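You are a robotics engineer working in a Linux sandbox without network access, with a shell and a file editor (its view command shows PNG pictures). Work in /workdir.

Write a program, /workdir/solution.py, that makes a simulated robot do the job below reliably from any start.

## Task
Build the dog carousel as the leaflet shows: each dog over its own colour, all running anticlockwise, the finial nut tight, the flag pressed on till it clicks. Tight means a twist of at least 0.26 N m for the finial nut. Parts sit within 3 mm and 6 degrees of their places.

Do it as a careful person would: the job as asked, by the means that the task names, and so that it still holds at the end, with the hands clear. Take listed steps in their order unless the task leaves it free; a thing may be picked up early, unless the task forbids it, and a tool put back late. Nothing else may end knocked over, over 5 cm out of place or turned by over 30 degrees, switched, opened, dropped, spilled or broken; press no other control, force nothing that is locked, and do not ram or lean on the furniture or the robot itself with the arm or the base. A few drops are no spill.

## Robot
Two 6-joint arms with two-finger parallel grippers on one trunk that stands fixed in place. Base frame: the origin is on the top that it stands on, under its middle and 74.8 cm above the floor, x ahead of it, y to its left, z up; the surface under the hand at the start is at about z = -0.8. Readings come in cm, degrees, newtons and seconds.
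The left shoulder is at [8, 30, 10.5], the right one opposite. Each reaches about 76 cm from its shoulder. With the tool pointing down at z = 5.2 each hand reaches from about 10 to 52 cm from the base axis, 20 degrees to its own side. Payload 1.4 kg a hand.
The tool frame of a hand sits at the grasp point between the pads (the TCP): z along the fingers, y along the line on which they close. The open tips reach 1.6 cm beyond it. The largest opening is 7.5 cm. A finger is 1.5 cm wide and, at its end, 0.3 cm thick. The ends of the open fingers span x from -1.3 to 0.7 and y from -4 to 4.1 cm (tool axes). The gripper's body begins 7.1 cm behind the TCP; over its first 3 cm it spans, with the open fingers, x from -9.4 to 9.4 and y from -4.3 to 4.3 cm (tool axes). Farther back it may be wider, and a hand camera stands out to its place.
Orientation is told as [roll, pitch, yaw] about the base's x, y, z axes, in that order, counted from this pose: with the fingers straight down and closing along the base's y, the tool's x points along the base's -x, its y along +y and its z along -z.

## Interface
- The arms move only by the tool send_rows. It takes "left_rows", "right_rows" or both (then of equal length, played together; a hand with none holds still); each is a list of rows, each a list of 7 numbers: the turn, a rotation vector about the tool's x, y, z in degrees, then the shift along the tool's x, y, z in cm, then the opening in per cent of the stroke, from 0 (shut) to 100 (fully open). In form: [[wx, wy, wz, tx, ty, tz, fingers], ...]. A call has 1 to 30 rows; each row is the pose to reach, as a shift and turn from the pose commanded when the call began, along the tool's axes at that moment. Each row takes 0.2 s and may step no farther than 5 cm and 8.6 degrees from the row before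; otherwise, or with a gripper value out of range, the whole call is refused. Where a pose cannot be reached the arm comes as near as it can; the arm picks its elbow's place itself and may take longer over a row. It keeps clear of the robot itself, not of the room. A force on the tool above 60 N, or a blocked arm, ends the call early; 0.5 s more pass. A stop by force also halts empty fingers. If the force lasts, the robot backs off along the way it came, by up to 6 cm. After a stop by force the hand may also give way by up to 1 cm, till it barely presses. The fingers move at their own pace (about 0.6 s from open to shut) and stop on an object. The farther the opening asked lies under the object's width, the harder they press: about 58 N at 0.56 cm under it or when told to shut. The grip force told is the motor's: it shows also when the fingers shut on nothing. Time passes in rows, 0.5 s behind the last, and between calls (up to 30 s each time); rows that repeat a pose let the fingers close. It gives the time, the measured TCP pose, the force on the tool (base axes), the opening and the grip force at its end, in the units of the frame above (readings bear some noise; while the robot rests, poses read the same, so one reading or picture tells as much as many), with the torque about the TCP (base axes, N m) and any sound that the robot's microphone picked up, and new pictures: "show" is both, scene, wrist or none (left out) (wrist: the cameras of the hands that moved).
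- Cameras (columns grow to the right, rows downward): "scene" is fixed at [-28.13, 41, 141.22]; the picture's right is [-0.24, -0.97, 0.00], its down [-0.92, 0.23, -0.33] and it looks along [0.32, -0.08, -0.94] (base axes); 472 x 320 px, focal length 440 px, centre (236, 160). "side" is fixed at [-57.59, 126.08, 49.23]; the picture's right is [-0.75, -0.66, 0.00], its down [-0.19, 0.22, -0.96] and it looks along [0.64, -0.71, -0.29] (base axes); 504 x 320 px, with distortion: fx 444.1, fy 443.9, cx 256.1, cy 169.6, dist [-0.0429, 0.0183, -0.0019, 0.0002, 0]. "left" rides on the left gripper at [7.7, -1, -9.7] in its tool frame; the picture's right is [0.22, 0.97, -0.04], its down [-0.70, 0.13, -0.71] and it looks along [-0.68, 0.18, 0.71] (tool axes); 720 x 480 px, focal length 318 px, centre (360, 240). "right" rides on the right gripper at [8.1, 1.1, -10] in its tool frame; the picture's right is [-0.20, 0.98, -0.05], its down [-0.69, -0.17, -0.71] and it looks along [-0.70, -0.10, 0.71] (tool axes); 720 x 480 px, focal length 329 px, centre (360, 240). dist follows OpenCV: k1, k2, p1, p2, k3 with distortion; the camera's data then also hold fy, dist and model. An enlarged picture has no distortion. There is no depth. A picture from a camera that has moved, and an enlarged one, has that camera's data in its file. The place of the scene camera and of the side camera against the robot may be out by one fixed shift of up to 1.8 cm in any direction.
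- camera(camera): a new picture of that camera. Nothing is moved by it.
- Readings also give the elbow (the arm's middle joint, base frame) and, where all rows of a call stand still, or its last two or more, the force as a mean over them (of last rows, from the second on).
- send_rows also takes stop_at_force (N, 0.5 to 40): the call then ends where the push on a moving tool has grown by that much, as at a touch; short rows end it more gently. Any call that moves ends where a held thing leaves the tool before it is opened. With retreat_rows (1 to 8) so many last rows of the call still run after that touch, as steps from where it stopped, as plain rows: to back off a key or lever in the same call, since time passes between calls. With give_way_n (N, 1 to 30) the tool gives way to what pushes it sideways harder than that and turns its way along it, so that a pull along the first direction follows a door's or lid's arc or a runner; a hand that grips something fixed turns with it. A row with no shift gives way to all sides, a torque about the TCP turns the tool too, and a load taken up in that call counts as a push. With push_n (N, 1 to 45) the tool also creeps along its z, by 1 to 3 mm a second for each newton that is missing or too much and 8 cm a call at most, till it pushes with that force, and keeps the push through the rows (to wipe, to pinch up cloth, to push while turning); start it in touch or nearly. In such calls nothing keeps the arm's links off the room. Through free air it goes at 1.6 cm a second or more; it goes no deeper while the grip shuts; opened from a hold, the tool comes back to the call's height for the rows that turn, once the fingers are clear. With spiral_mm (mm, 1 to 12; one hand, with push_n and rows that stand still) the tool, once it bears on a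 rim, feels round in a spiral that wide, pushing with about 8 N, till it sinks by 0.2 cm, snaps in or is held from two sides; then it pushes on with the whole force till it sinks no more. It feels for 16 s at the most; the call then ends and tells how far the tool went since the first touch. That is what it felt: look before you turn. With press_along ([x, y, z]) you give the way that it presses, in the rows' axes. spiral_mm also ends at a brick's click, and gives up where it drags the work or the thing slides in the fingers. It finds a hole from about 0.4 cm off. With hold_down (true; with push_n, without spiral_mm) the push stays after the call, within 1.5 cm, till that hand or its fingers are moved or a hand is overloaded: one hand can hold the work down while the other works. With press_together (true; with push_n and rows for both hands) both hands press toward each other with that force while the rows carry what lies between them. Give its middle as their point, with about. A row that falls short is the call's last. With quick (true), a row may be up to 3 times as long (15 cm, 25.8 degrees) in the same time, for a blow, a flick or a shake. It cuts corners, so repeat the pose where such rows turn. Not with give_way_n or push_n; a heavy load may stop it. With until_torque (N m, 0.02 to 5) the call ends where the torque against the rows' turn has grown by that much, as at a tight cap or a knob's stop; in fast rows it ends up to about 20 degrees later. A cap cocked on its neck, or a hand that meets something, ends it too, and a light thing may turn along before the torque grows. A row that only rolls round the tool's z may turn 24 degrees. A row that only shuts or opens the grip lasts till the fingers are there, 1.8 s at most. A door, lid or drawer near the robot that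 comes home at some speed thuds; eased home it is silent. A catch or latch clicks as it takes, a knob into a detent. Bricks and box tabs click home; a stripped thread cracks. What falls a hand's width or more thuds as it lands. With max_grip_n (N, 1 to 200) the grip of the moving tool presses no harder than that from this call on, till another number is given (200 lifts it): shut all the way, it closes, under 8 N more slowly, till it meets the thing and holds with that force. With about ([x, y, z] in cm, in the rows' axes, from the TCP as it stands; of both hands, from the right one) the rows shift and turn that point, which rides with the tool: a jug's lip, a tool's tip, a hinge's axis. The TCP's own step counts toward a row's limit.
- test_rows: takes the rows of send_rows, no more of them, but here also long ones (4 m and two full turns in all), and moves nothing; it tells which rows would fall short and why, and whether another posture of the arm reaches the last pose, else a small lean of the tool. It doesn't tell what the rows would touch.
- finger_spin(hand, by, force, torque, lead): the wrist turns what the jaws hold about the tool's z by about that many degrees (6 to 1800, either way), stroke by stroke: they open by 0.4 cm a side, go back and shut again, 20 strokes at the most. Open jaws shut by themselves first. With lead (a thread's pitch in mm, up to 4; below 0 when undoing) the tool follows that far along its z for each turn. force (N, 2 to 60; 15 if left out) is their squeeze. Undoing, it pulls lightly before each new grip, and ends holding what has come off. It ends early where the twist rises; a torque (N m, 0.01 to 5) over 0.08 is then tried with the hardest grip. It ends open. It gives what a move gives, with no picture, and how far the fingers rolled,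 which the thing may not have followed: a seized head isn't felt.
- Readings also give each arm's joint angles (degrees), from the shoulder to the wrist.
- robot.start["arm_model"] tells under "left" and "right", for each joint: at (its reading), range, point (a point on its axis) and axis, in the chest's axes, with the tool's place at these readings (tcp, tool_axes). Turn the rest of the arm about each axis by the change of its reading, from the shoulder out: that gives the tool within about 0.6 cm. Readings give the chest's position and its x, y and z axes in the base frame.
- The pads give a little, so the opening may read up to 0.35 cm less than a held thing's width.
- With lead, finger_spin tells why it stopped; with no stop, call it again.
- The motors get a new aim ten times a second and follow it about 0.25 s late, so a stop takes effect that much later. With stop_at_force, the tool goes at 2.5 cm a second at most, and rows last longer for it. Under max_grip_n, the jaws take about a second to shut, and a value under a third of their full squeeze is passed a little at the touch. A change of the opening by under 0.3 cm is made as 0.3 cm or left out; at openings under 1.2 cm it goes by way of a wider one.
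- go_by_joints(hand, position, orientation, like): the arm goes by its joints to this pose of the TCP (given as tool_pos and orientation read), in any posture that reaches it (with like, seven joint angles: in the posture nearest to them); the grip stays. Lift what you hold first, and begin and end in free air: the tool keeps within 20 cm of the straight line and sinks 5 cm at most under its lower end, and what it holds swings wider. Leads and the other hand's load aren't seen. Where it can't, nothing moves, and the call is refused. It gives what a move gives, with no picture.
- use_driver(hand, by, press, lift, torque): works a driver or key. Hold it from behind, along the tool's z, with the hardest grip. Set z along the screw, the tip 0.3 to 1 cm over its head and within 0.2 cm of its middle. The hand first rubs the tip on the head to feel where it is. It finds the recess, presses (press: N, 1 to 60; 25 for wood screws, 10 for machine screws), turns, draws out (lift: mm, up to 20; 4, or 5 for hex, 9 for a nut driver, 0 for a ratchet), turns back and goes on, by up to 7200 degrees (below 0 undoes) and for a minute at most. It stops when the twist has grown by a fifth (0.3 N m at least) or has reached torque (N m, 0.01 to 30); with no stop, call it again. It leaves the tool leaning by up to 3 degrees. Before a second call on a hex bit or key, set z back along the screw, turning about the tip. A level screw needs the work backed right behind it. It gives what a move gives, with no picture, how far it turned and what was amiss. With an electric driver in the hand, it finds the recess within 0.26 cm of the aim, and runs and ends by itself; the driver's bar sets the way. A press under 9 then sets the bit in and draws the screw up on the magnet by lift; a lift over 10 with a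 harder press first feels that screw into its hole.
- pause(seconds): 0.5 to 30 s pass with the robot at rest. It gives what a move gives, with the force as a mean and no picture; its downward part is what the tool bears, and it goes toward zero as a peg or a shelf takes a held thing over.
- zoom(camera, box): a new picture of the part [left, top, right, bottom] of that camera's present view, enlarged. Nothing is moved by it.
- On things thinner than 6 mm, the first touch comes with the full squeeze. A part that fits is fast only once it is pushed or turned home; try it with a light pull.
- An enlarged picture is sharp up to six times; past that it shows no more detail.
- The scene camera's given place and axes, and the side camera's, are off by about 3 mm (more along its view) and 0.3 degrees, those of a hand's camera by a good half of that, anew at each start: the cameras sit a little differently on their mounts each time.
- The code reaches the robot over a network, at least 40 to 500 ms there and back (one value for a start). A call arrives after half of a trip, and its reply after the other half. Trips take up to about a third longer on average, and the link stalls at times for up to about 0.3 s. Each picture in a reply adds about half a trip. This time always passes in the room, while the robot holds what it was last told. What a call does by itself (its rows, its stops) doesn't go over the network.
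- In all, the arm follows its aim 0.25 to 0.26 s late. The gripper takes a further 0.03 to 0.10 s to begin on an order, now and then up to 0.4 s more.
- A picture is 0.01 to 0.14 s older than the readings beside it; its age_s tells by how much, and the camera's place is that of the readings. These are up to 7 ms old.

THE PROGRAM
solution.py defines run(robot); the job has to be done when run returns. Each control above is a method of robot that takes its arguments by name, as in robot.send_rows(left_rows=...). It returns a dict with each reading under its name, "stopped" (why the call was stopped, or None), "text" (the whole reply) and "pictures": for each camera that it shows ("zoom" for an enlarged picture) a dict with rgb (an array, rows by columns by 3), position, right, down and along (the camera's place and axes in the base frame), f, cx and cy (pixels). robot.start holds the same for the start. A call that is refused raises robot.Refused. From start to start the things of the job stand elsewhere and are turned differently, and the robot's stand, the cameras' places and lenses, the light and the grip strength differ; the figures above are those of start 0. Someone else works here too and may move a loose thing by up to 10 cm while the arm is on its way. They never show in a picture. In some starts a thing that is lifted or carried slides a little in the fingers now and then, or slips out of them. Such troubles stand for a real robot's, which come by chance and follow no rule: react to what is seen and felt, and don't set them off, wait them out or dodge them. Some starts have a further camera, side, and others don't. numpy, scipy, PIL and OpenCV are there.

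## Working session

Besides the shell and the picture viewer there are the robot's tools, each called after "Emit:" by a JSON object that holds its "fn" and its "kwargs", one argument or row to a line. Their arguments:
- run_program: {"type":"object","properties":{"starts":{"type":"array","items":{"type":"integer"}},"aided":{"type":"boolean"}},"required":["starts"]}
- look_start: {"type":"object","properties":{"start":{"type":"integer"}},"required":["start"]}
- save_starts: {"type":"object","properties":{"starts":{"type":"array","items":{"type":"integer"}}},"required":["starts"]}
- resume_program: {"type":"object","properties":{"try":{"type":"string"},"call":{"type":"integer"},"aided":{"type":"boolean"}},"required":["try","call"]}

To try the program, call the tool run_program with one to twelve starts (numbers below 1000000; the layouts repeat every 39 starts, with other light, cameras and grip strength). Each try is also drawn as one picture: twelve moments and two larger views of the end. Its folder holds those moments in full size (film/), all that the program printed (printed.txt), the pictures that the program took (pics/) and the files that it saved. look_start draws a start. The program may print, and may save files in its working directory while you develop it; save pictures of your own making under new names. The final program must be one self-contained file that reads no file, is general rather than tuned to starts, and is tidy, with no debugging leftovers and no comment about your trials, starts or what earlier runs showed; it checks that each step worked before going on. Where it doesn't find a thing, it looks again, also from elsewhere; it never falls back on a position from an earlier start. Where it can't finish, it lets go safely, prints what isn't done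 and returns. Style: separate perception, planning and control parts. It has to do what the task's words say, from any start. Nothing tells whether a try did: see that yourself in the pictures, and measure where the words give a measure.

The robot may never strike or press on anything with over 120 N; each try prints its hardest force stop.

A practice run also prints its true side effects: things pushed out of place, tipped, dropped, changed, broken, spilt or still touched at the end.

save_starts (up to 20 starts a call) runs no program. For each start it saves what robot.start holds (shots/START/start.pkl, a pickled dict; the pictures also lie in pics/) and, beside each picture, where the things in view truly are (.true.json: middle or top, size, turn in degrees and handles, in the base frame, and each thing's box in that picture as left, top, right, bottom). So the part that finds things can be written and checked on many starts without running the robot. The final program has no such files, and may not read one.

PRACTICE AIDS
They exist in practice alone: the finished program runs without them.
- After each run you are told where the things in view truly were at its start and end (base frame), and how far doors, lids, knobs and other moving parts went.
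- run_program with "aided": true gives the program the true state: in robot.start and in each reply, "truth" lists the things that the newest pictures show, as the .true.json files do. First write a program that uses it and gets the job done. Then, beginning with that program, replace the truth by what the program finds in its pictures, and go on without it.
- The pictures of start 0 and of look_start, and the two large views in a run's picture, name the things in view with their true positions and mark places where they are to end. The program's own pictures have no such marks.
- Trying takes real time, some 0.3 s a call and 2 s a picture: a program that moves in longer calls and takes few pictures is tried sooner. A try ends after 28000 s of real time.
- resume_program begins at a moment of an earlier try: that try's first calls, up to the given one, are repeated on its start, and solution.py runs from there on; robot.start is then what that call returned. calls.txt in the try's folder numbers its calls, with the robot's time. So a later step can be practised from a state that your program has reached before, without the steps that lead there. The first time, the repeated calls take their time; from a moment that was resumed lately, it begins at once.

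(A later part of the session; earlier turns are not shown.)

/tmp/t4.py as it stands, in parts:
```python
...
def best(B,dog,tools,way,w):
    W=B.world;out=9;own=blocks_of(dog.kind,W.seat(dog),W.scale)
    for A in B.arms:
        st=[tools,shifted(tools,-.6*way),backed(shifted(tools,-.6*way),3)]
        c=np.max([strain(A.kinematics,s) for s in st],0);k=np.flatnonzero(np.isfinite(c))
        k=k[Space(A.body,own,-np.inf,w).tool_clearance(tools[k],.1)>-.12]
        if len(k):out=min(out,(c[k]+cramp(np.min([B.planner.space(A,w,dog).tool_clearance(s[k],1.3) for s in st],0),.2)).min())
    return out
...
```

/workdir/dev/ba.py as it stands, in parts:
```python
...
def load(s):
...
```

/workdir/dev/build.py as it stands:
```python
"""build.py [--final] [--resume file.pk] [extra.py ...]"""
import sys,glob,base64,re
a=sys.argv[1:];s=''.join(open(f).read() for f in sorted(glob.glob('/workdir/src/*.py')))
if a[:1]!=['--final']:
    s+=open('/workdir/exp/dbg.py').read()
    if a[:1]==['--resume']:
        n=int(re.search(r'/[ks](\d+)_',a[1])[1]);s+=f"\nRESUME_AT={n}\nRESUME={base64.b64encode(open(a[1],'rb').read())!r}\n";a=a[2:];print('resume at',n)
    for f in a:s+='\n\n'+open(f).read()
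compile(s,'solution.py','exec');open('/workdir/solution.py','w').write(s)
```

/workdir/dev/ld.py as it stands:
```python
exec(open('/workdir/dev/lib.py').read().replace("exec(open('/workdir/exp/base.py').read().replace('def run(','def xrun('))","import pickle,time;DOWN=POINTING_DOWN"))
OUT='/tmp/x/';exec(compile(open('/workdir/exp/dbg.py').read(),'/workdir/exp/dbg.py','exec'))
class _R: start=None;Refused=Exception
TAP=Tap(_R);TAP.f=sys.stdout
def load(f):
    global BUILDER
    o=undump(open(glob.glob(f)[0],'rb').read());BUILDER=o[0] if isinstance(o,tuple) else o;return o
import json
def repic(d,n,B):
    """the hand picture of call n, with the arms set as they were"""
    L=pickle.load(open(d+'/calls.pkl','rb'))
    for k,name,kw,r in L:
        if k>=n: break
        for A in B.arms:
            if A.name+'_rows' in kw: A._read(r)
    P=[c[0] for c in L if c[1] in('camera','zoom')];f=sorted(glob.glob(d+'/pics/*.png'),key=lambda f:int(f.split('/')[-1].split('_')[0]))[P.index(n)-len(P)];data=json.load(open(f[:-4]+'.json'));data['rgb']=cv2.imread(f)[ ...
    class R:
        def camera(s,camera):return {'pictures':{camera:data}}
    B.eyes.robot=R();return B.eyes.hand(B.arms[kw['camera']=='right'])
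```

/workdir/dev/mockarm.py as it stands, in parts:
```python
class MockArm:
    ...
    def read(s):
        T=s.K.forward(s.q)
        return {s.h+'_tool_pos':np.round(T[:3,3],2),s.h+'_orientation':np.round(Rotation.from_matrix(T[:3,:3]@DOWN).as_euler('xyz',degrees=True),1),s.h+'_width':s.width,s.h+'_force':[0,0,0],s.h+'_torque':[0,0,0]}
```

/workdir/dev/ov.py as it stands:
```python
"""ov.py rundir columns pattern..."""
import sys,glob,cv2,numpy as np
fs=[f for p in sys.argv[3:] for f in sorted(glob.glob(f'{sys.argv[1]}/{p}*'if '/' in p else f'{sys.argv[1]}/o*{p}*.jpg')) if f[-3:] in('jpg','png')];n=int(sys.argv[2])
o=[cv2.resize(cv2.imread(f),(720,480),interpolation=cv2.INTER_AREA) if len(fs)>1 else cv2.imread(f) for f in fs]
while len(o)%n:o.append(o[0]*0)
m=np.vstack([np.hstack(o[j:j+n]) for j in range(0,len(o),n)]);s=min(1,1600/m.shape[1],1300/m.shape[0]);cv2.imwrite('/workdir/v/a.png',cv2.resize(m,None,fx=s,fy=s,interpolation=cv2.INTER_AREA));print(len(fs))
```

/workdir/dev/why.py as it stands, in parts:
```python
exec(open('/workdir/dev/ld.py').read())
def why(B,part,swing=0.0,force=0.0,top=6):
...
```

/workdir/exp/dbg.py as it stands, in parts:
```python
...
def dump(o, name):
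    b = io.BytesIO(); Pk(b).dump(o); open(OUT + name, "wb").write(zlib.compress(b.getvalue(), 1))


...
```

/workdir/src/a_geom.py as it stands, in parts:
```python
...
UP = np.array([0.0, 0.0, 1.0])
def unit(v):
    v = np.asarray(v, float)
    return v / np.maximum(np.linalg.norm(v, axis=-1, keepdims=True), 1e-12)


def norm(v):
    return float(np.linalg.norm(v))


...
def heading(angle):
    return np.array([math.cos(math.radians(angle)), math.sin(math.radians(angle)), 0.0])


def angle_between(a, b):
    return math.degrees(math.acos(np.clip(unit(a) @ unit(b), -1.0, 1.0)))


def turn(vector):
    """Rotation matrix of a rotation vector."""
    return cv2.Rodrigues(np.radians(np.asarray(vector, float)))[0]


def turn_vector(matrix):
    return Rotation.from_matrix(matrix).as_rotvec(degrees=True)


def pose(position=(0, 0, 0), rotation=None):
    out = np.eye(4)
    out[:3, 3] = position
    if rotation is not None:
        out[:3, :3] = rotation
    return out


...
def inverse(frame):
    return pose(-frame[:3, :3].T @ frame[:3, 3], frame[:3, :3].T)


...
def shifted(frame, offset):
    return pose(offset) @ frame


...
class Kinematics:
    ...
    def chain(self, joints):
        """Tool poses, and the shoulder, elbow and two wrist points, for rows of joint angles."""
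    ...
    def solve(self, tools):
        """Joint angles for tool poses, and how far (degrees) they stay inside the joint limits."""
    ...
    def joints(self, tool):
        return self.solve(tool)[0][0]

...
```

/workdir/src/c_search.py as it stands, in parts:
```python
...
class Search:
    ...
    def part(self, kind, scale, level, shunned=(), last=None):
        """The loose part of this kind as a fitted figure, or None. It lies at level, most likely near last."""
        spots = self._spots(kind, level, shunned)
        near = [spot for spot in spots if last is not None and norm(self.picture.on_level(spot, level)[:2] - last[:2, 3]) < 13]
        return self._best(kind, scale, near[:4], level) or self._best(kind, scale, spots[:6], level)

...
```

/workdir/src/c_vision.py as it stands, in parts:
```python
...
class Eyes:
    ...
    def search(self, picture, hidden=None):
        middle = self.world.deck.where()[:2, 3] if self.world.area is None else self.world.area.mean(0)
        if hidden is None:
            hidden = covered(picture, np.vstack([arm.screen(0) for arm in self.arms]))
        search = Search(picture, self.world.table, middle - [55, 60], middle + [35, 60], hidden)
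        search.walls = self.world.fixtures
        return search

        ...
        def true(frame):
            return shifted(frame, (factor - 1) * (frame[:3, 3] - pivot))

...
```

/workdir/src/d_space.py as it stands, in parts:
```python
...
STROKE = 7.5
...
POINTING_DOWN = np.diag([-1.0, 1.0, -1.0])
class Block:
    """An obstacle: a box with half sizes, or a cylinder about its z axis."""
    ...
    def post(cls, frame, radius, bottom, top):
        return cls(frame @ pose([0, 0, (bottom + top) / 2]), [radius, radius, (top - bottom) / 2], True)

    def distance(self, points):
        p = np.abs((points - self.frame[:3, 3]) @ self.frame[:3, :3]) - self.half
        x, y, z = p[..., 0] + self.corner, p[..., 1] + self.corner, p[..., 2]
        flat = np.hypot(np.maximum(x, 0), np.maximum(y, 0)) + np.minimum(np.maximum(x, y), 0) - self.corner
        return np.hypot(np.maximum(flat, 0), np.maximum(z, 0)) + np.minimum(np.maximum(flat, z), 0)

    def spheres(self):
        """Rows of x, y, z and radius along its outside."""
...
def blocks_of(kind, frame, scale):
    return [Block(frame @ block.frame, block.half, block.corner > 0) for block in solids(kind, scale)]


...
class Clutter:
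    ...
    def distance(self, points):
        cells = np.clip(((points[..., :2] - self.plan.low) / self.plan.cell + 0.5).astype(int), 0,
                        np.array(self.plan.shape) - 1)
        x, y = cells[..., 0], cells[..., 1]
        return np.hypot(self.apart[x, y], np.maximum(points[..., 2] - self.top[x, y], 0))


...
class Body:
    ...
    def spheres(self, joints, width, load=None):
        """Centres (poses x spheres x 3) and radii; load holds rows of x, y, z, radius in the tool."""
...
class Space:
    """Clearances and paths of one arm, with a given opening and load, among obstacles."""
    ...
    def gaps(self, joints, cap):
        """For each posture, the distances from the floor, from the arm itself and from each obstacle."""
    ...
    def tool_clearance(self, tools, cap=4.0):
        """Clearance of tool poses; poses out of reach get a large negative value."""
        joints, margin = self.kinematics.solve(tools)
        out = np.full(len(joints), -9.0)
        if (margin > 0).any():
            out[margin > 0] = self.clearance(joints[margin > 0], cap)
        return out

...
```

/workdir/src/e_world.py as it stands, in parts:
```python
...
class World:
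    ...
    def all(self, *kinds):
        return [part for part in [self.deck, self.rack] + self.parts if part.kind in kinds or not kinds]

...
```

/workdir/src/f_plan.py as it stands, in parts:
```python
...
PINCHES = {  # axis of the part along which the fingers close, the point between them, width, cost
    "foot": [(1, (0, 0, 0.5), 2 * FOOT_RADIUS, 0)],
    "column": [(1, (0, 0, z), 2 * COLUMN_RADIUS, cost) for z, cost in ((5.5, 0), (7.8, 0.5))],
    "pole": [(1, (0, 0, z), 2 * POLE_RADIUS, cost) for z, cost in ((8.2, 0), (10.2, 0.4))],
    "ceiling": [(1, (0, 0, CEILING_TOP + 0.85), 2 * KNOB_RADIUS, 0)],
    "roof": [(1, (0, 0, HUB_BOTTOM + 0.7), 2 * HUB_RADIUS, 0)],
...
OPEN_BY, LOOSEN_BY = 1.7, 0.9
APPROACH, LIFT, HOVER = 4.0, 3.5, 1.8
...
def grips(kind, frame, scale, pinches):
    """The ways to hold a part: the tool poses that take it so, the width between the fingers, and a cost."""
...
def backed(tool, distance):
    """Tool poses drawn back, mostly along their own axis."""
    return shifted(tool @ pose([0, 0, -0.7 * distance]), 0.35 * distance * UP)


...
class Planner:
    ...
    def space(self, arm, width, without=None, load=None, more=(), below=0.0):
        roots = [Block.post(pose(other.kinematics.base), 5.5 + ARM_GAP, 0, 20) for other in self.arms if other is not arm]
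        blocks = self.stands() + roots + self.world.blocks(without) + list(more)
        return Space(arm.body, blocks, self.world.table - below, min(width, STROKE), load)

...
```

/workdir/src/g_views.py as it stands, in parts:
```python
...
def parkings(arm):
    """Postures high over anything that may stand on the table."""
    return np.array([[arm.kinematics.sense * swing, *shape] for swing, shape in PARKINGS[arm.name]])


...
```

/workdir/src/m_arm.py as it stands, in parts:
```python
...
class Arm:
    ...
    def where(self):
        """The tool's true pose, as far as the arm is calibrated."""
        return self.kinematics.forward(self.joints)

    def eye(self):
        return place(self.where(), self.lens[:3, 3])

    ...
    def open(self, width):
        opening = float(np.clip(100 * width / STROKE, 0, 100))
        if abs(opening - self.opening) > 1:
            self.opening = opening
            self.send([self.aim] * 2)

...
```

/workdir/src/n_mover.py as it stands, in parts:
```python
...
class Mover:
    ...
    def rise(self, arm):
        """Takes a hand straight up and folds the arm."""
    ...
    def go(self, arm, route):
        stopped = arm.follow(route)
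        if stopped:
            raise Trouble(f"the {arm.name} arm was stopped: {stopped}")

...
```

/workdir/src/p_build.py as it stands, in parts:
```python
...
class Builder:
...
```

```bash
cd /workdir && export OMP_NUM_THREADS=1; ls dev exp | tr '\n' ' '; echo; cat dev/lib.py | head -40; python - <<'E'
import json,glob
for grp in ((62,101),(2,41,80),(5,44,83)):
    for s in grp:
        f=glob.glob(f'shots/{s}/pics/*scene*.true.json')[0];T=json.load(open(f))
        T=T if isinstance(T,list) else T.get('things',T)
        print(s,*[f"{t['name'].split()[0][:3]+t['name'].split()[-1][:3]}({t['centre'][0]:.0f},{t['centre'][1]:.0f},{t.get('yaw',0):.0f})" for t in T if 'centre' in t and any(k in t['name'] for k in('deck','red','orange','flag','nut','roof','rack'))])
E
```

```text
dev: aud.py ba.py build.py cal1.pkl cal11.pkl cal2.pkl cal3.pkl cal31.pkl cal6.pkl cal9.pkl cat.py dist.py ed.py fin.py jq.py lay.py lay2.py ld.py leaf.py lg lib.py mock.py mock0.py mockarm.py mont.py mvs ov.py over.py play.py resight.py sv0.pkl sv1.pkl sv11.pkl sv119.pkl sv25.pkl sv3.pkl sv31.pkl sv4.pkl sv44.pkl sv55.pkl sv6.pkl sv70.pkl sv9.pkl t1.py t2.py t3.py t4.py t5.py t6.py t7.py t8.py t9.py tr.py u1.py u10.py u11.py u12.py u13.py u14.py u2.py u3.py u4.py u5.py u6.py u7.py u8.py u9.py w1.py w2.py why.py yaw.py zs.py  exp: askew.py base.py dbg.py e1.py e2.py e3.py e4.py e5.py e6.py lim.py pushpics.py r1.py r2.py r3.py r4.py r5.py r6.py rt.py 
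import glob,sys,os,json
for _f in sorted(glob.glob('/workdir/src/*.py')): exec(compile(open(_f).read(),_f,'exec'))
exec(open('/workdir/exp/base.py').read().replace('def run(','def xrun('))
np.set_printoptions(precision=2,suppress=True,linewidth=200)
def kind_of(n):
    for k in('deck','foot','column','ceiling','roof','pole','nut','flag')+DOGS:
        if k in n.split(): return k
def truth_figs(tr,kinds=None):
    s=(tr[0]['size'][0]+tr[0]['size'][2])/(15+19.3)
    return [Figure(kind_of(t['name']),pose([*t['centre'][:2],t['foot_top_z'][0]])@spin(t['yaw']),s,fitted=kinds is None or kind_of(t['name']) in kinds) for t in tr]
def reading(r,h='left'):
    return pose(r[h+'_tool_pos'],Rotation.from_euler('xyz',r[h+'_orientation'],degrees=True).as_matrix()@DOWN)
def draw(p,figs,k=1,text=''):
    im=np.clip(p.rgb[...,::-1]*150/p.level,0,255).astype(np.uint8);im=cv2.resize(im,None,fx=k,fy=k,interpolation=cv2.INTER_CUBIC)
    e=Edges(p,figs)
    if len(e.owner):
        u=p.project(e.points())[0];m,st=e.search(u,4)
        for a,b,c in zip(u,m,st):
            cv2.circle(im,tuple(np.round(((a+.5)*k-.5)*16).astype(int)),16,(0,255,0) if abs(b)<1.5 and c>.2 else (0,0,255) if c>.2 else (255,0,255),-1,cv2.LINE_AA,4)
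    cv2.putText(im,text,(4,16),0,.55,(0,255,255),1)
    return im
def sheet(ims,n,out='/workdir/v/a.png',W=1900,H=1400):
    h=max(i.shape[0] for i in ims);w=max(i.shape[1] for i in ims)
    o=[cv2.copyMakeBorder(i,0,h-i.shape[0],0,w-i.shape[1],cv2.BORDER_CONSTANT) for i in ims]
    while len(o)%n:o.append(o[0]*0)
    m=np.vstack([np.hstack(o[j:j+n]) for j in range(0,len(o),n)]);s=min(1,W/m.shape[1],H/m.shape[0])
    cv2.imwrite(out,cv2.resize(m,None,fx=s,fy=s,interpolation=cv2.INTER_AREA))
def rect(ps,F,s,xr,zr,S,y=0,g=.5):
    xx,zz=np.meshgrid(np.arange(xr[0],xr[1],1/S),np.arange(zr[1],zr[0],-1/S))
    im=np.zeros(xx.shape+(3,),np.uint8)
    for p in ps:
        u=p.project(place(F,np.stack([xx,0*xx+y,zz],-1)*s))[0];m=p.shows(u,0)
        im[m]=np.clip(255*(p.sample(u)[...,::-1]/255)**.75,0,255)[m]
    for x in np.arange(np.ceil(xr[0]/g)*g,xr[1],g):
        for z in np.arange(np.ceil(zr[0]/g)*g,zr[1],g):
            cv2.circle(im,(int(round((x-xr[0])*S)),int(round((zr[1]-z)*S))),2 if x%1==0 and z%1==0 else 1,(255,255,0),-1)
            if x==0 and z%1==0: cv2.putText(im,f'{z:g}',(0,int((zr[1]-z)*S)+4),0,.45,(0,0,0),1)
        if x%1==0: cv2.putText(im,f'{x:g}',(int((x-xr[0])*S)-6,12),0,.45,(0,0,0),1)
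    return im
def truth_of(s): return json.load(open(f'/workdir/shots/{s}/pics/000_scene.true.json'))['things']
62 cardec(31,23,-141) strroo(42,2,-4) reddog(12,10,60) oradog(14,23,66)
101 cardec(31,23,-145) strroo(42,2,-4) reddog(12,10,60) oradog(14,23,66)
2 cardec(32,5,96) strroo(43,25,-79) reddog(20,-5,1) oradog(29,25,129)
41 cardec(32,5,96) strroo(43,25,-79) reddog(20,-5,1) oradog(29,25,129)
80 cardec(32,5,96) strroo(43,25,-79) reddog(20,-5,1) oradog(29,25,129)
5 cardec(33,4,-109) strroo(38,-13,-111) reddog(33,-22,173) oradog(9,-12,-69) finnut(14,-1,-5) carfla(34,25,-110)
44 cardec(33,4,-109) strroo(38,-13,-111) reddog(33,-22,173) oradog(9,-12,-69)
83 cardec(33,4,-109) strroo(38,-13,-111) reddog(33,-22,173) oradog(9,-12,-69)
```

```bash
cd /workdir && export OMP_NUM_THREADS=1; cat dev/tr.py; python dev/tr.py runs/033_start25 rack 2>&1 | head -30 | cut -c1-200
```

```text
"""truth changes over a run"""
import pickle,sys,numpy as np
last={}
for n,name,kw,r in pickle.load(open(sys.argv[1]+'/calls.pkl','rb')):
    for t in r.get('truth') or []:
        k=t['name']
        if 'pole' in k or (len(sys.argv)>2 and not any(w in k for w in sys.argv[2:])):continue
        v=np.array([*t['centre'],t['yaw']/10,t['foot_top_z'][0]])
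        if k not in last or np.abs(v-last[k]).max()>.14: print(n,k,t['centre'],t['yaw'],t['foot_top_z']);last[k]=v
```

```bash
cd /workdir && export OMP_NUM_THREADS=1; cat dev/lg dev/mvs; dev/lg runs/033_start25 'ADVANCE|inspect pole|plan pole|TROUBLE|LOSE|rack' 190 | head -50
```

```text
#!/bin/bash
# lg dir pattern [width]
grep -E -- "${2:-.}" $1/log.txt | grep -E '^\[' | sed -E 's/^\[([0-9]+) [0-9]+s c[0-9]+\]/\1/; s/  +/ /g; s/\[ /[/g; s/ \]/]/g; s/([ \[-])0\./\1./g' | cut -c1-${3:-170}
#!/bin/bash
awk -v a=$2 -v b=$3 '$1>=a && $1<=b' $1/moves.txt | sed -E 's/  +/ /g; s/\[ /[/g; s/ \]/]/g; s/([ \[-])0\./\1./g; s/ T \[[^]]*\]//; s/err \[[^ ]+ [^ ]+ [^ ]+ /e[/'
16 find rack [17.48 64.46 .4]y89 foot [-3.37 67.37 .4]y0 column [9.82 64.9 .4]y0 blue [22.23 34.65 .4]y-168 green [4.18 50.33 .4]y-73 yellow [43.98 46.69 .4]y-89 orange [19.45 46.96 .4]y-68 
66 _refit rack .37 n3479 g1 p5 d[. . 2.66 .04 -.08 .]
66 == ADVANCE foot 
124 == ADVANCE foot deck
124 == ADVANCE column 
197 == ADVANCE column deck
197 == ADVANCE pole rack
197 plan pole [15.75 60.78 .87]y92 left w0.7 lean10 q[-72. 8. 98. 63. 93. -.] drop0.0 c0.7 
202 _refit rack .26 n685 g1 p1 d[. . -2.46 .05 .25 .] hand[-.01 -.06 -.02]
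202 !! LOSE rack locate sure
202 !! TROUBLE the pole is not where it was
204 == ADVANCE pole rack
216 find rack [17.42 64.46 .4]y90
223 _refit rack .35 n2002 g1 p2 d[. . .52 -.14 .32 .] hand[.14 -.13 -.36]
223 == ADVANCE pole rack
223 plan pole [15.41 68.35 .87]y91 left w0.7 lean10 q[-76. 24. 76. 68. 93. -4.] drop0.0 c0.6 
227 _refit rack .33 n373 g1 p1 d[. . -1.62 .38 -.13 .] hand[-.09 .03 .1]
227 inspect pole .74 n116 g1 p1 d[1.03 3.93 -. -.02 -.01 -.02] hand[-.13 .11 -.1]
231 _refit rack .50 n538 g1 p1 d[. . .99 -.01 -.08 .] hand[. .02 -.14]
231 inspect pole .82 n108 g1 p1 d[-.4 .66 . -.03 .01 .04] hand[.06 .08 -.12]
294 inspect pole .74 n319 g1 p2 d[-.2 .44 . -. . -.06] seat[-45.59 -.06]
294 == ADVANCE pole deck
294 == ADVANCE pole rack
294 plan pole [19.43 68.19 .87]y90 left w0.7 lean10 q[-70. 27. 77. 65. 94. .] drop0.0 c0.2 
298 _refit rack .40 n248 g1 p1 d[. . .63 -.16 -.05 .] hand[.04 .01 -.11]
298 inspect pole .77 n123 g1 p1 d[-4.45 4.51 -. -.03 -. .05] hand[-.03 -.03 -.03]
302 _refit rack .79 n435 g1 p1 d[. . .24 .11 -.02 .] hand[-.03 .01 -.13]
302 inspect pole .86 n120 g1 p1 d[-.04 .16 . -.01 -.01 -.] hand[-.02 -. -.12]
428 !! TROUBLE the pole does not go into its place
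430 == ADVANCE pole held
430 plan pole [29.42 58.64 2.82]y69t2.6 left w0.7 lean6 q[-69. 35. 64. 75. 97. 2.] drop0.0 c0.2 
444 !! TROUBLE the left arm was stopped
446 == ADVANCE pole held
446 plan pole [31.39 59.89 4.24]y113t4.8 left w0.7 lean6 q[-69. 35. 64. 75. 97. 2.] drop0.0 c1.1 
461 !! TROUBLE the left arm was stopped
463 == ADVANCE pole held
463 plan pole [29.58 59.72 6.21]y144t2.1 left w0.7 lean6 q[-69. 35. 64. 75. 97. 2.] drop0.0 c1.4 
479 !! TROUBLE the left arm was stopped
481 == ADVANCE pole held
481 plan pole [29.66 59.57 5.73]y9t1.7 left w0.7 lean6 q[-69. 35. 64. 75. 97. 2.] drop0.0 c2.2 
496 !! TROUBLE the left arm was stopped
498 == ADVANCE pole held
498 plan pole [30.13 59.65 6.65]y53t2.7 left w0.7 lean6 q[-69. 35. 64. 75. 97. 2.] drop0.0 c3.0 
509 !! TROUBLE the pole has shifted in the fingers
511 == ADVANCE pole held
511 plan pole [29.06 59.26 4.23]y24t7.4 left w0.7 lean6 q[-69. 35. 64. 75. 97. 2.] drop0.0 c3.0 
526 !! TROUBLE the left arm was stopped
528 == ADVANCE pole held
528 plan pole [30.9 61.37 6.56]y113t4.9 left w0.7 lean6 q[-69. 35. 64. 75. 97. 2.] drop0.0 c0.0 RELAY [18.63 65.81 1.69]y93t23.8
541 == ADVANCE pole 
```

```bash
cd /workdir && export OMP_NUM_THREADS=1; python dev/ov.py runs/033_start25 3 0066_ref_rack 0223_ref_rack 0302_ins; dev/mvs runs/033_start25 302 316 | cut -c1-150
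```

```text
6
303 l 2 at [19.77 68.39 9.97] trail [.07 .19 .44] e[-.14 -.06 -.25] F [-.1 .8 -.9] w 2.37
304 l 1 at [19.91 68.46 10.04] trail [.14 .41 .87] e[. .02 -.18] F [-1.7 -3.1 -2.1] w 2.37
305 l 1 at [19.86 68.56 9.96] trail [.09 .11 .41] e[-.03 .09 .11] F [-.5 -1.4 -.6] w 2.37
306 l 1 at [19.96 68.49 9.91] trail [.12 -.03 -.16] e[.06 .02 .06] F [.4 1.2 1.] w 2.37
307 l 1 at [19.85 68.5 9.88] trail [-.04 -.15 -.22] e[-.04 .02 .02] F [-.4 -.5 -.2] w 2.37
308 l 4 at [19.85 68.49 9.87] trail [-.04 -.14 -.21] err F [-1.3 -2. .7] w .57
309 l 4 at [19.91 68.72 13.45] trail [-.07 -.16 -.04] e[.05 .23 .08] F [-4.3 -8. -4.] w .57
310 l 1 at [19.93 68.72 13.46] trail [-.1 -.14 -.01] e[.02 -. .01] F [-1.9 -6.2 -4.9] w .57
311 l 8 at [29.24 59.02 12.85] trail [.19 -.23 .37] err F [3.2 5. 2.1] w .57
314 l 2 at [29.38 58.9 11.9] trail [.24 -.1 .27] e[-.11 -.01 .03] F [3. 4.7 2.1] w .57
315 l 1 at [29.38 58.89 11.82] trail [.32 -.07 .33] e[-.11 -.02 -.05] F [4.1 5.4 2.6] w .57
316 l 1 at [29.41 58.89 11.86] trail [.53 .19 .67] e[-.08 -.02 -.01] F [-3.3 -3.1 -2.8] w .57
```

View /workdir/v/a.png

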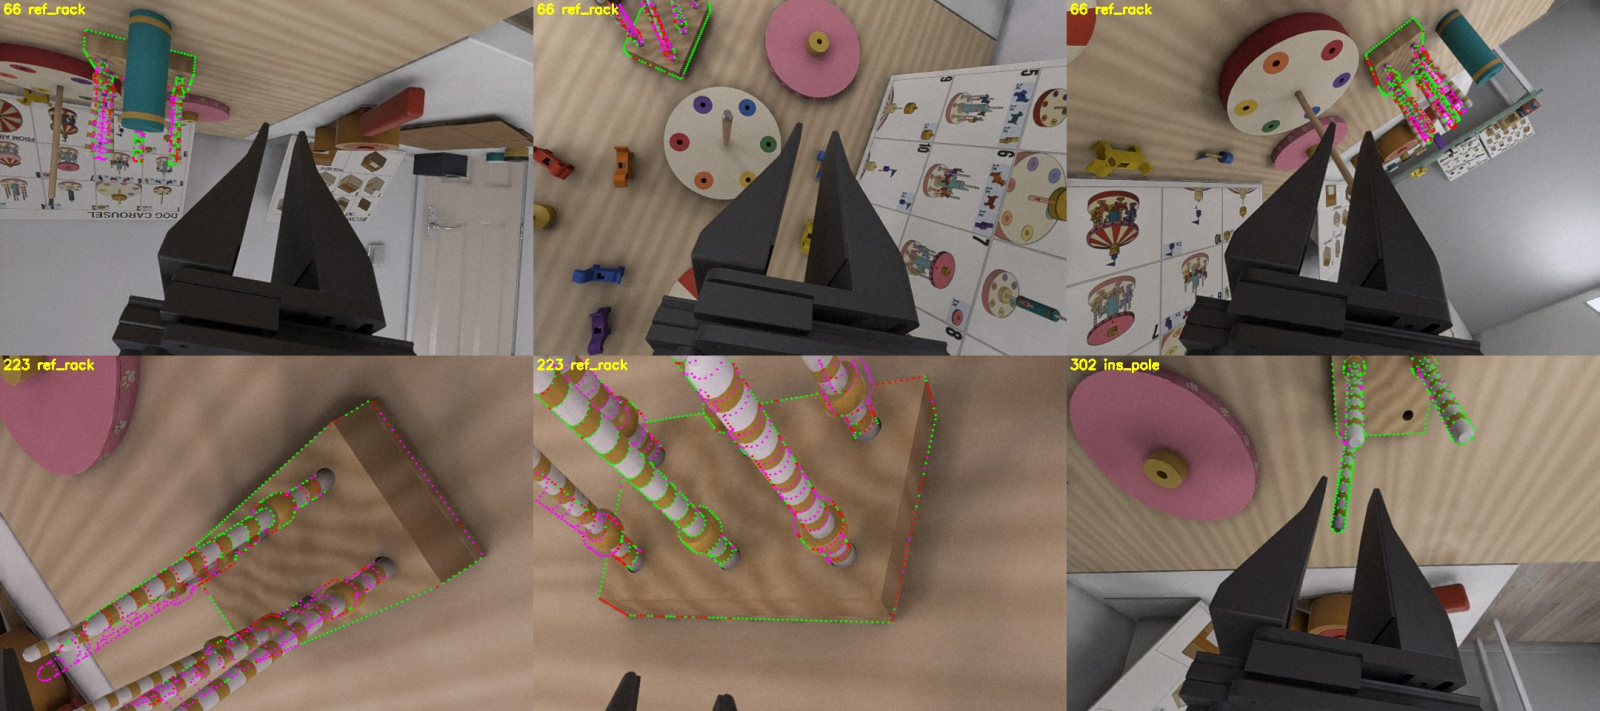

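```bash
cd /workdir && export OMP_NUM_THREADS=1; cat > exp/guard.py <<'E'
def main(robot):
    B = Builder(robot); rng = np.random.default_rng(1); out = []
    for arm in B.arms:
        n = 0
        while n < (450 if arm.name == "left" else 150):
            a, r, z = rng.uniform(-110, 110), rng.uniform(6, 17), rng.uniform(1.2, 5)
            T = pose(arm.nominal.base + r * heading(a) + z * UP, turn(rng.uniform(0, 40) * heading(rng.uniform(0, 360))) @ turn(rng.uniform(0, 360) * UP) @ POINTING_DOWN)
            st = [shifted(T, 4 * UP + 12 * heading(a)), shifted(T, 4 * UP), T]
            q, m = arm.nominal.solve(st)
            if m.min() < 1: continue
            n += 1
            way = arm.nominal.chain(np.linspace(arm.joints, q[0], 5)[1:-1])[0]
            rows = [[*turn_vector(x[:3, :3]).tolist(), *x[:3, 3].tolist(), 40.0] for x in inverse(arm.aim) @ np.array([*way, *st])]
            try: t = robot.r.test_rows(**{arm.name + "_rows": rows})["text"]
            except robot.Refused as e: t = "REFUSED " + str(e)
            out.append((arm.name, st, q, t))
    pickle.dump(out, open("guard.pkl", "wb"))
E
python dev/build.py exp/guard.py
```

```text
(no output)
```

Emit:
{"fn": "run_program", "kwargs": {
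  "starts": [62],
  "aided": true
}}

```text
start 62: the program ran to its end; ended at 115 s after 600 calls; force stops 0; side effects: none; picture: runs/034_start62/film.png
truly, at the start (base frame, cm): carousel deck middle [31.1, 23.4, 8.2], turned -141.0 degrees; column foot middle [47.3, 14.3, -0.3], turned -47.0 degrees; carousel column middle [21.5, 55.1, 3.7], turned 144.0 degrees; carousel ceiling middle [41.7, 40.5, 0.7], turned -90.0 degrees; striped carousel roof middle [41.8, 2.5, 1.5], turned -4.0 degrees; carousel pole middle [23.4, 47.3, 5.2], turned -78.0 degrees; red card dog middle [11.7, 10.5, 0.6], turned 60.0 degrees; carousel pole middle [24.3, 43.9, 5.2], turned -38.0 degrees; orange card dog middle [13.7, 23.1, 0.6], turned 66.0 degrees; carousel pole middle [25.3, 40.4, 5.2], turned 86.0 degrees; yellow card dog middle [20.1, 7.8, 0.6], turned 168.0 degrees; carousel pole middle [26.9, 48.2, 5.2], turned 24.0 degrees; green card dog middle [8.4, 13.7, 0.6], turned 158.0 degrees; carousel pole middle [27.8, 44.8, 5.2], turned 145.0 degrees; blue card dog middle [30.4, 7.6, 0.6], turned 113.0 degrees; carousel pole middle [28.7, 41.3, 5.2], turned -159.0 degrees
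truly, at the end (base frame, cm): carousel deck middle [31.1, 23.4, 8.2], turned -141.0 degrees; column foot middle [47.3, 14.3, -0.3], turned -47.0 degrees; carousel column middle [21.5, 55.1, 3.7], turned 144.0 degrees; carousel ceiling middle [41.7, 40.5, 0.7], turned -90.0 degrees; striped carousel roof middle [41.8, 2.5, 1.5], turned -4.0 degrees; carousel pole middle [23.4, 47.3, 5.2], turned -78.0 degrees; red card dog middle [11.7, 10.5, 0.6], turned 60.0 degrees; carousel pole middle [24.3, 43.9, 5.2], turned -38.0 degrees; orange card dog middle [13.7, 23.1, 0.6], turned 66.0 degrees; carousel pole middle [25.3, 40.4, 5.2], turned 86.0 degrees; yellow card dog middle [20.1, 7.8, 0.6], turned 168.0 degrees; carousel pole middle [26.9, 48.2, 5.2], turned 24.0 degrees; green card dog middle [8.4, 13.7, 0.6], turned 158.0 degrees; carousel pole middle [27.8, 44.8, 5.2], turned 145.0 degrees; blue card dog middle [30.4, 7.6, 0.6], turned 113.0 degrees; carousel pole middle [28.7, 41.3, 5.2], turned -159.0 degrees
calls 0 wall 94 cpu 1 MB 113
```

```bash
cd /workdir && export OMP_NUM_THREADS=1; python - <<'E'
exec(open('dev/ld.py').read())
O=pickle.load(open('runs/034_start62/guard.pkl','rb'))
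C=collections.Counter(re.sub(r'-?[\d.]+','#',t)[:260] for _,_,_,t in O)
for k,v in C.most_common(14):print(v,repr(k))
print([t for *_,t in O if 'short' in t][:2])
E
```

```text
162 "left hand would fall short: row #, # (row #: the arm would meet the robot's body; short by # cm and # degrees; no clear posture reaches the last pose from here)"
135 'every row is in reach'
75 "left hand would fall short: row #, # (row #: the arm would meet the robot's body; short by # cm and # degrees; no clear posture reaches the last pose from here; it does with the tool turned by [#, #, #] degrees about the base axes)"
50 "left hand would fall short: row # (row #: the arm would meet the robot's body; short by # cm and # degrees; no clear posture reaches the last pose from here; it does with the tool turned by [#, #, #] degrees about the base axes)"
48 "right hand would fall short: row #, # (row #: the arm would meet the robot's body; short by # cm and # degrees; no clear posture reaches the last pose from here)"
24 "left hand would fall short: row #, #, # (row #: the arm would meet the robot's body; short by # cm and # degrees; no clear posture reaches the last pose from here)"
20 "right hand would fall short: row #, # (row #: the arm would meet the robot's body; short by # cm and # degrees; no clear posture reaches the last pose from here; it does with the tool turned by [#, #, #] degrees about the base axes)"
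17 "left hand would fall short: row # (row #: the arm would meet the robot's body; short by # cm and # degrees; no clear posture reaches the last pose from here)"
14 "right hand would fall short: row # (row #: the arm would meet the robot's body; short by # cm and # degrees; no clear posture reaches the last pose from here; it does with the tool turned by [#, #, #] degrees about the base axes)"
12 'left hand would fall short: row #, #, # (row #: joint # at its end (# is at the shoulder); short by # cm and # degrees; no clear posture reaches the last pose from here)'
7 "left hand would fall short: row #, #, # (row #: the arm would meet the robot's body; short by # cm and # degrees; no clear posture reaches the last pose from here; it does with the tool turned by [#, #, #] degrees about the base axes)"
6 "right hand would fall short: row # (row #: the arm would meet the robot's body; short by # cm and # degrees; no clear posture reaches the last pose from here)"
6 "right hand would fall short: row #, #, # (row #: the arm would meet the robot's body; short by # cm and # degrees; no clear posture reaches the last pose from here)"
6 'right hand would fall short: row #, #, # (row #: joint # at its end (# is at the shoulder); short by # cm and # degrees; no clear posture reaches the last pose from here)'
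['left hand would fall short: row 4, 5, 6 (row 4: joint 6 at its end (1 is at the shoulder); short by 1.1 cm and 109.0 degrees; no clear posture reaches the last pose from here)', "left hand would fall short: row 5, 6 (row 5: the arm would meet the robot's body; short by 3.4 cm and 0.0 degrees; no clear posture reaches the last pose from here)"]
```

```bash
cd /workdir && export OMP_NUM_THREADS=1; cat > dev/guard.py <<'E'
exec(open('dev/ld.py').read())
O=pickle.load(open('runs/034_start62/guard.pkl','rb'));B=load('runs/034_start62/k*_end.pk')
D=[]
for name,st,q,t in O:
    A=B.arms[name=='right']
    if 'every row' in t: D+=[(A,q[1],0.),(A,q[2],0.)]
    elif 'body' in t:
        m=re.search(r'\(row (\d): the arm.*?short by ([\d.]+)',t);r,s=int(m[1]),float(m[2])
        if r<5:continue
        if r==6:D.append((A,q[1],0.))
        D.append((A,q[r-4],s))
        T=shifted(st[r-4],s*unit(st[r-5][:3,3]-st[r-4][:3,3]));D.append((A,A.nominal.joints(T),-1.))
def feat(A,q):
    sp=Space(A.body,[],-9,3.0);c,r=A.body.spheres(q,3.0);c=c[0]-A.nominal.base;P=A.nominal.chain(q);T=P[0][0];pt=P[1][0]-A.nominal.base
    b=np.eye(4)
    return dict(self=sp.gaps(q,9.)[0,1],plate=(Block(pose([0,0,.4]),[5.9,11.6,2.4]).distance(c)-r).min(),post=(Block.post(pose([0,0,.4]),6,0,11).distance(c)-r).min(),elbow=q[2],sh=q[1],wp=q[3],cr=np.hypot(*pt[3,:2]),cz=pt[3,2],tr=norm((T[:3,3]-A.nominal.base)[:2]),tz=T[2,3],tx=T[0,3]-6,ty=T[1,3]-A.nominal.base[1])
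F=[feat(A,q) for A,q,s in D];S=np.array([s for *_,s in D])
if __name__=='__main__':
  for k in F[0]:
    v=np.array([f[k] for f in F]);print(k,*[np.percentile(v[m],[0,5,25,50,75,95,100]).round(1) for m in (S==0,S==-1,S>0)])
  print((S==0).sum(),(S<0).sum())
E
python dev/guard.py
```

```text
self [-1.9 -0.5  1.2  2.8  4.3  6.1  6.9] [-1.9 -1.1 -0.1  1.5  2.2  4.4  6.5] [-6.4 -5.  -2.7 -1.3  0.4  3.   5.7]
plate [-1.1  0.9  2.8  4.2  6.   8.1 10.3] [-0.8  1.1  2.5  3.4  4.9  7.4 10.6] [-1.2  0.   1.3  2.3  3.6  5.7  8. ]
post [-0.6  1.   2.8  4.1  5.2  6.9  8.7] [-1.1  0.3  1.8  2.4  3.1  5.1  7. ] [-6.  -2.5 -1.2  0.1  1.4  3.6  5.8]
elbow [117.9 124.5 130.4 134.4 139.7 147.4 160. ] [125.4 131.2 134.8 138.3 143.1 150.7 166.6] [130.2 135.3 139.4 142.9 146.8 152.9 163.3]
sh [-62.1 -36.1 -24.1 -15.   -6.7   5.6  19.2] [-64.9 -49.5 -33.8 -25.  -16.3  -2.8   6.9] [-77.9 -57.4 -44.6 -31.  -20.3  -5.3   8.7]
wp [41.3 53.8 61.4 67.4 73.3 80.3 86.5] [36.4 50.1 61.  66.8 73.4 80.2 84.6] [45.3 54.5 64.9 71.7 78.  84.6 86.5]
cr [ 7.7 12.3 15.8 18.5 20.6 23.9 25.8] [ 7.3  9.5 13.2 15.6 17.9 20.6 23.4] [ 1.   6.2  9.2 12.7 15.5 19.2 22.6]
cz [12.1 16.5 19.5 21.5 23.7 25.3 26. ] [15.5 18.4 21.1 22.5 23.6 25.1 25.9] [14.2 16.9 20.1 22.  23.4 25.1 25.9]
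tr [ 6.7 10.2 13.2 14.6 15.9 16.6 17. ] [ 6.7  9.6 12.  13.7 15.3 18.4 21.4] [ 6.1  6.6  8.1 10.4 12.6 15.4 16.9]
tz [1.2 1.8 4.  6.2 7.8 8.8 9. ] [2.4 4.6 5.8 6.7 7.5 8.7 9. ] [1.3 2.3 5.3 6.4 7.4 8.7 9. ]
tx [-5.4  0.5  5.7 10.  13.7 15.7 16.7] [-5.5 -2.4  3.2  7.8 10.9 15.6 21. ] [-4.6 -1.7  2.4  5.7  8.3 13.3 16.2]
ty [-16.6 -14.9  -9.3  -0.9   8.6  14.5  16.9] [-19.4 -15.6 -10.1  -0.3  11.1  15.1  19.9] [-15.9 -12.3  -6.8  -0.3   8.1  12.8  16.5]
361 399
```

```bash
cd /workdir && export OMP_NUM_THREADS=1; cat > dev/guard2.py <<'E'
__name__='x';exec(open('dev/guard.py').read())
# points of the base axis / upper arm, in the tool frame, at the boundary
L=[(A,q,s) for A,q,s in D if A.name=='left'];A=L[0][0];Q=np.array([q for _,q,_ in L]);S=np.array([s for *_,s in L])
T,P=A.nominal.chain(Q);T[:,:3,3]-=A.nominal.base;P=P-A.nominal.base
def model(x):
    K=(len(x)-3)//4;sp=x[3:].reshape(K,4);c=sp[:,:3]@T[:,:3,:3].transpose(0,2,1)+T[:,None,:3,3]
    d1=np.hypot(np.hypot(c[...,0],c[...,1]),np.maximum(c[...,2]-x[0],0))-5
    off,al=c-P[:,:1],unit(P[:,1:2]-P[:,:1]);re_=np.clip((off*al).sum(-1,keepdims=True),x[2],26.4)
    d2=np.linalg.norm(off-re_*al,axis=-1)-x[1]
    return np.concatenate([d1-sp[:,3],d2-sp[:,3]],1)
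def res(x):
    g=model(x).min(1);return np.concatenate([np.where(S<0,g,np.where(S==0,np.minimum(g,0),np.maximum(g,0))),.02*(x-x0)])
rng=np.random.default_rng(0);best=[]
for t in range(25):
    x0=np.concatenate([[7,4,0],np.array([[0,0,0,1],[-8,3,-6,2],[-8,-3,-6,2],[0,4,-7,2],[0,-4,-7,2],[8,-1,-10,2],[8,0,-8,2]],float).ravel()]);r=optimize.least_squares(res,x0+rng.normal(size=len(x0))*1.5*(t>0),loss='soft_l1',f_scale=.3,max_nfev=60);best.append((r.cost,r.x))
for c,x in sorted(best,key=lambda b:b[0])[:2]:
    g=model(x);print(c,x[:3]);print(np.column_stack([x[3:].reshape(-1,4),np.bincount(g[S<0].argmin(1),minlength=14).reshape(2,-1).T]));print(np.percentile(g.min(1)[S<0],[0,5,25,50,75,95,100]))
E
python dev/guard2.py
```

```text
3.523724610739529 [ 7.12 14.98 24.88]
[[ -0.    -0.     0.     1.     0.     0.  ]
 [ -6.44   7.66 -23.51   1.67   0.     4.  ]
 [ -7.7   -2.84  -6.01   2.11   0.     0.  ]
 [ -4.32  -0.01 -23.41   9.48   0.   185.  ]
 [  0.43  -4.64  -5.69   2.83   2.     0.  ]
 [ -3.47  -0.2  -23.95   8.67   0.   111.  ]
 [  7.05  -0.79 -23.13  -1.78   0.     6.  ]]
[-0.27 -0.13 -0.07 -0.02  0.07  0.28  0.74]
3.6085834880249306 [ 7.   17.67 24.8 ]
[[  0.    -0.04   0.01   1.     0.     0.  ]
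 [ -8.     3.    -6.     2.     0.     0.  ]
 [ -8.01  -3.    -6.     2.     0.     0.  ]
 [ -4.36   0.01 -23.33   6.75   0.    98.  ]
 [ -4.21  -0.04 -23.5    6.66   0.   122.  ]
 [ -2.53  -0.38 -24.16   5.     0.    88.  ]
 [  3.09   0.28 -11.06   0.9    0.     0.  ]]
[-0.27 -0.14 -0.08 -0.03  0.08  0.3   0.71]
```

```bash
cd /workdir && export OMP_NUM_THREADS=1; python - <<'E'
s=open('dev/guard2.py').read()
s=s.replace("np.maximum(g,0))),.02","np.maximum(g+.2*np.minimum(S,3),0))),.05").replace("x0+rng.normal(size=len(x0))*1.5*(t>0),","x0+np.clip(rng.normal(size=len(x0))*1.5*(t>0),-3,3),bounds=(x0-5,x0+5),")
open('dev/guard2.py','w').write(s)
E
python dev/guard2.py
```

```text
44.744746953428894 [4.14 0.83 2.35]
[[  0.93   3.81   2.38   1.68   5.     0.  ]
 [ -6.21   5.11  -5.3    5.51  15.     4.  ]
 [ -7.01  -3.98  -3.15   5.36  14.     0.  ]
 [  0.37   6.14  -2.52   4.28  79.     4.  ]
 [ -0.48  -3.71  -4.01   6.85  69.    12.  ]
 [  8.36  -1.83 -13.15   5.82   2.    98.  ]
 [  7.45   0.1   -7.21   2.85   2.     4.  ]]
[-2.64 -1.18 -0.32  0.04  0.35  1.78  3.21]
45.21257763303313 [4.32 0.9  2.25]
[[ -0.66  -4.55  -1.17   4.33  11.     0.  ]
 [ -6.12   5.72  -4.8    4.76  16.     3.  ]
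 [ -6.79  -4.1   -3.51   5.4   15.     0.  ]
 [  0.25   5.69  -2.73   4.62  86.     4.  ]
 [ -0.22  -3.99  -4.01   6.43  57.    12.  ]
 [  7.91   0.11  -7.35   2.48   2.     3.  ]
 [  8.35  -1.84 -13.     5.73   2.    97.  ]]
[-2.62 -1.13 -0.39  0.04  0.35  1.71  3.11]
```

```bash
cd /workdir && export OMP_NUM_THREADS=1; ls runs/033_start62/k*orange* | head -2; cat > dev/guard3.py <<'E'
exec(open('dev/why.py').read())
B=load(sorted(glob.glob('runs/033_start62/k*orange*'))[0]);part=B.world.all('orange')[0];why(B,part,top=4)
world=B.world;frame=part.where();own=blocks_of(part.kind,frame,world.scale);C=[]
for arm in B.arms:
  print(arm.kinematics.base,arm.kinematics.offsets,world.table)
  for tools,width,dis in grips(part.kind,frame,world.scale,PINCHES[part.kind]):
    T=tools[0];st=[shifted(backed(T,APPROACH),6*UP+(8 if arm.name=='left' else -8)*unit(T[:3,3]-arm.kinematics.base)),backed(T,APPROACH),T,shifted(T,LIFT*UP)];q,m=arm.kinematics.solve(st)
    if m[1:].min()<1.5:continue
    wide=min(width+OPEN_BY,STROKE);g=B.planner.space(arm,wide,part,below=1.0).gaps(q[1:],3.).min(0)
    C.append((arm.name,q.tolist(),wide,f"w{width:.1f} lean{angle_between(T[:3,2],-UP):.0f} q{q[2].round()} own{Space(arm.body,own,world.table,wide).tool_clearance([T],1.)} self{g[1]:.1f} stands{g[2:10].round(1)} other{g[10:].min():.1f}"))
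print(len(C))
open('exp/guard.py','w').write(f"C={C!r}\n"+'''
def main(robot):
    B = Builder(robot); out = []
    for arm in B.arms: B.mover.rise(arm)
    for arm in B.arms:
        if arm.name == "right": B.mover.go(B.arms[0], [parkings(B.arms[0])[0]])
        for name, q, wide, text in C:
            if name != arm.name: continue
            way = arm.nominal.chain(np.vstack([np.linspace(arm.joints, np.clip(q[0], *(arm.nominal.limits + [2, -2]).T), 5)[1:], q[1:]]))[0]
            rows = [[*turn_vector(x[:3, :3]).tolist(), *x[:3, 3].tolist(), 100 * wide / 7.5] for x in inverse(arm.aim) @ way]
            try: t = robot.r.test_rows(**{arm.name + "_rows": rows})["text"]
            except robot.Refused as e: t = "REFUSED " + str(e)
            out.append(f"{name} {text} => {t}")
    open("guard.txt", "w").write("\\n".join(out))
''')
E
python dev/guard3.py; python dev/build.py exp/guard.py
```

```text
runs/033_start62/k0680_orange.pk
runs/033_start62/k0696_orange.pk
left orange [13.72 23.29  0.4 ]y66
  bad 0.95 w4.6 lean20 q[ 34.  -4. 138.  63.  86.  13.] m14 st[0.2 0.  0.1] own0.50,-0.00 self-0.58 blk-0.70@3
  bad 1.08 w4.6 lean26 q[ 34.   3. 135.  65.  86.  12.] m12 st[0.1 0.  0. ] own0.50,-0.00 self-0.14 blk-0.83@15
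  bad 1.24 w4.6 lean14 q[ 35. -11. 141.  62.  87.  14.] m16 st[0.3 0.1 0.1] own0.50,-0.00 self-0.99 blk-0.77@3
  bad 1.26 w1.1 lean8 q[ 71. -26. 150.  60.  96. -40.] m17 st[0.8 0.4 0.5] own0.50,-0.00 self-0.99 blk-1.01@3
right orange [13.72 23.29  0.4 ]y66
  bad 3.77 w4.6 lean46 q[ 72.  63.  35.  71.  43. -82.] m-1 st[1.6 inf inf] own0.50,-0.00 self1.50 blk-2.57@7
  bad 4.08 w3.2 lean46 q[ 72.  62.  40.  67.  43. -82.] m8 st[1.4 inf inf] own-0.07,-0.62 self1.50 blk-2.71@7
  bad 4.27 w3.2 lean32 q[69. 64. 43. 68. 57. 93.] m10 st[0.9 1.3 1.3] own-0.07,-0.66 self1.50 blk-3.47@7
  bad 4.37 w4.6 lean32 q[69. 65. 38. 71. 57. 93.] m4 st[1.1 inf inf] own0.50,0.00 self1.50 blk-3.52@7
[ 7.14 30.37  0.48] [ 0.26 -0.41  0.29  2.56 -0.1  -2.6 ] 0.4
[  7.53 -29.81   0.85] [0.34 0.15 0.12 3.85 1.46 0.91] 0.4
102
```

Emit:
{"fn": "run_program", "kwargs": {
  "starts": [62],
  "aided": true
}}

```text
start 62: the program ran to its end; ended at 30 s after 105 calls; force stops 0; side effects: none; picture: runs/035_start62/film.png
truly, at the start (base frame, cm): carousel deck middle [31.1, 23.4, 8.2], turned -141.0 degrees; column foot middle [47.3, 14.3, -0.3], turned -47.0 degrees; carousel column middle [21.5, 55.1, 3.7], turned 144.0 degrees; carousel ceiling middle [41.7, 40.5, 0.7], turned -90.0 degrees; striped carousel roof middle [41.8, 2.5, 1.5], turned -4.0 degrees; carousel pole middle [23.4, 47.3, 5.2], turned -78.0 degrees; red card dog middle [11.7, 10.5, 0.6], turned 60.0 degrees; carousel pole middle [24.3, 43.9, 5.2], turned -38.0 degrees; orange card dog middle [13.7, 23.1, 0.6], turned 66.0 degrees; carousel pole middle [25.3, 40.4, 5.2], turned 86.0 degrees; yellow card dog middle [20.1, 7.8, 0.6], turned 168.0 degrees; carousel pole middle [26.9, 48.2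, 5.2], turned 24.0 degrees; green card dog middle [8.4, 13.7, 0.6], turned 158.0 degrees; carousel pole middle [27.8, 44.8, 5.2], turned 145.0 degrees; blue card dog middle [30.4, 7.6, 0.6], turned 113.0 degrees; carousel pole middle [28.7, 41.3, 5.2], turned -159.0 degrees
truly, at the end (base frame, cm): carousel deck middle [31.1, 23.4, 8.2], turned -141.0 degrees; column foot middle [47.3, 14.3, -0.3], turned -47.0 degrees; carousel column middle [21.5, 55.1, 3.7], turned 144.0 degrees; carousel ceiling middle [41.7, 40.5, 0.7], turned -90.0 degrees; striped carousel roof middle [41.8, 2.5, 1.5], turned -4.0 degrees; carousel pole middle [23.4, 47.3, 5.2], turned -78.0 degrees; red card dog middle [11.7, 10.5, 0.6], turned 60.0 degrees; carousel pole middle [24.3, 43.9, 5.2], turned -38.0 degrees; orange card dog middle [13.7, 23.1, 0.6], turned 66.0 degrees; carousel pole middle [25.3, 40.4, 5.2], turned 86.0 degrees; yellow card dog middle [20.1, 7.8, 0.6], turned 168.0 degrees; carousel pole middle [26.9, 48.2, 5.2], turned 24.0 degrees; green card dog middle [8.4, 13.7, 0.6], turned 158.0 degrees; carousel pole middle [27.8, 44.8, 5.2], turned 145.0 degrees; blue card dog middle [30.4, 7.6, 0.6], turned 113.0 degrees; carousel pole middle [28.7, 41.3, 5.2], turned -159.0 degrees
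calls 3 wall 22 cpu 0 MB 112
```

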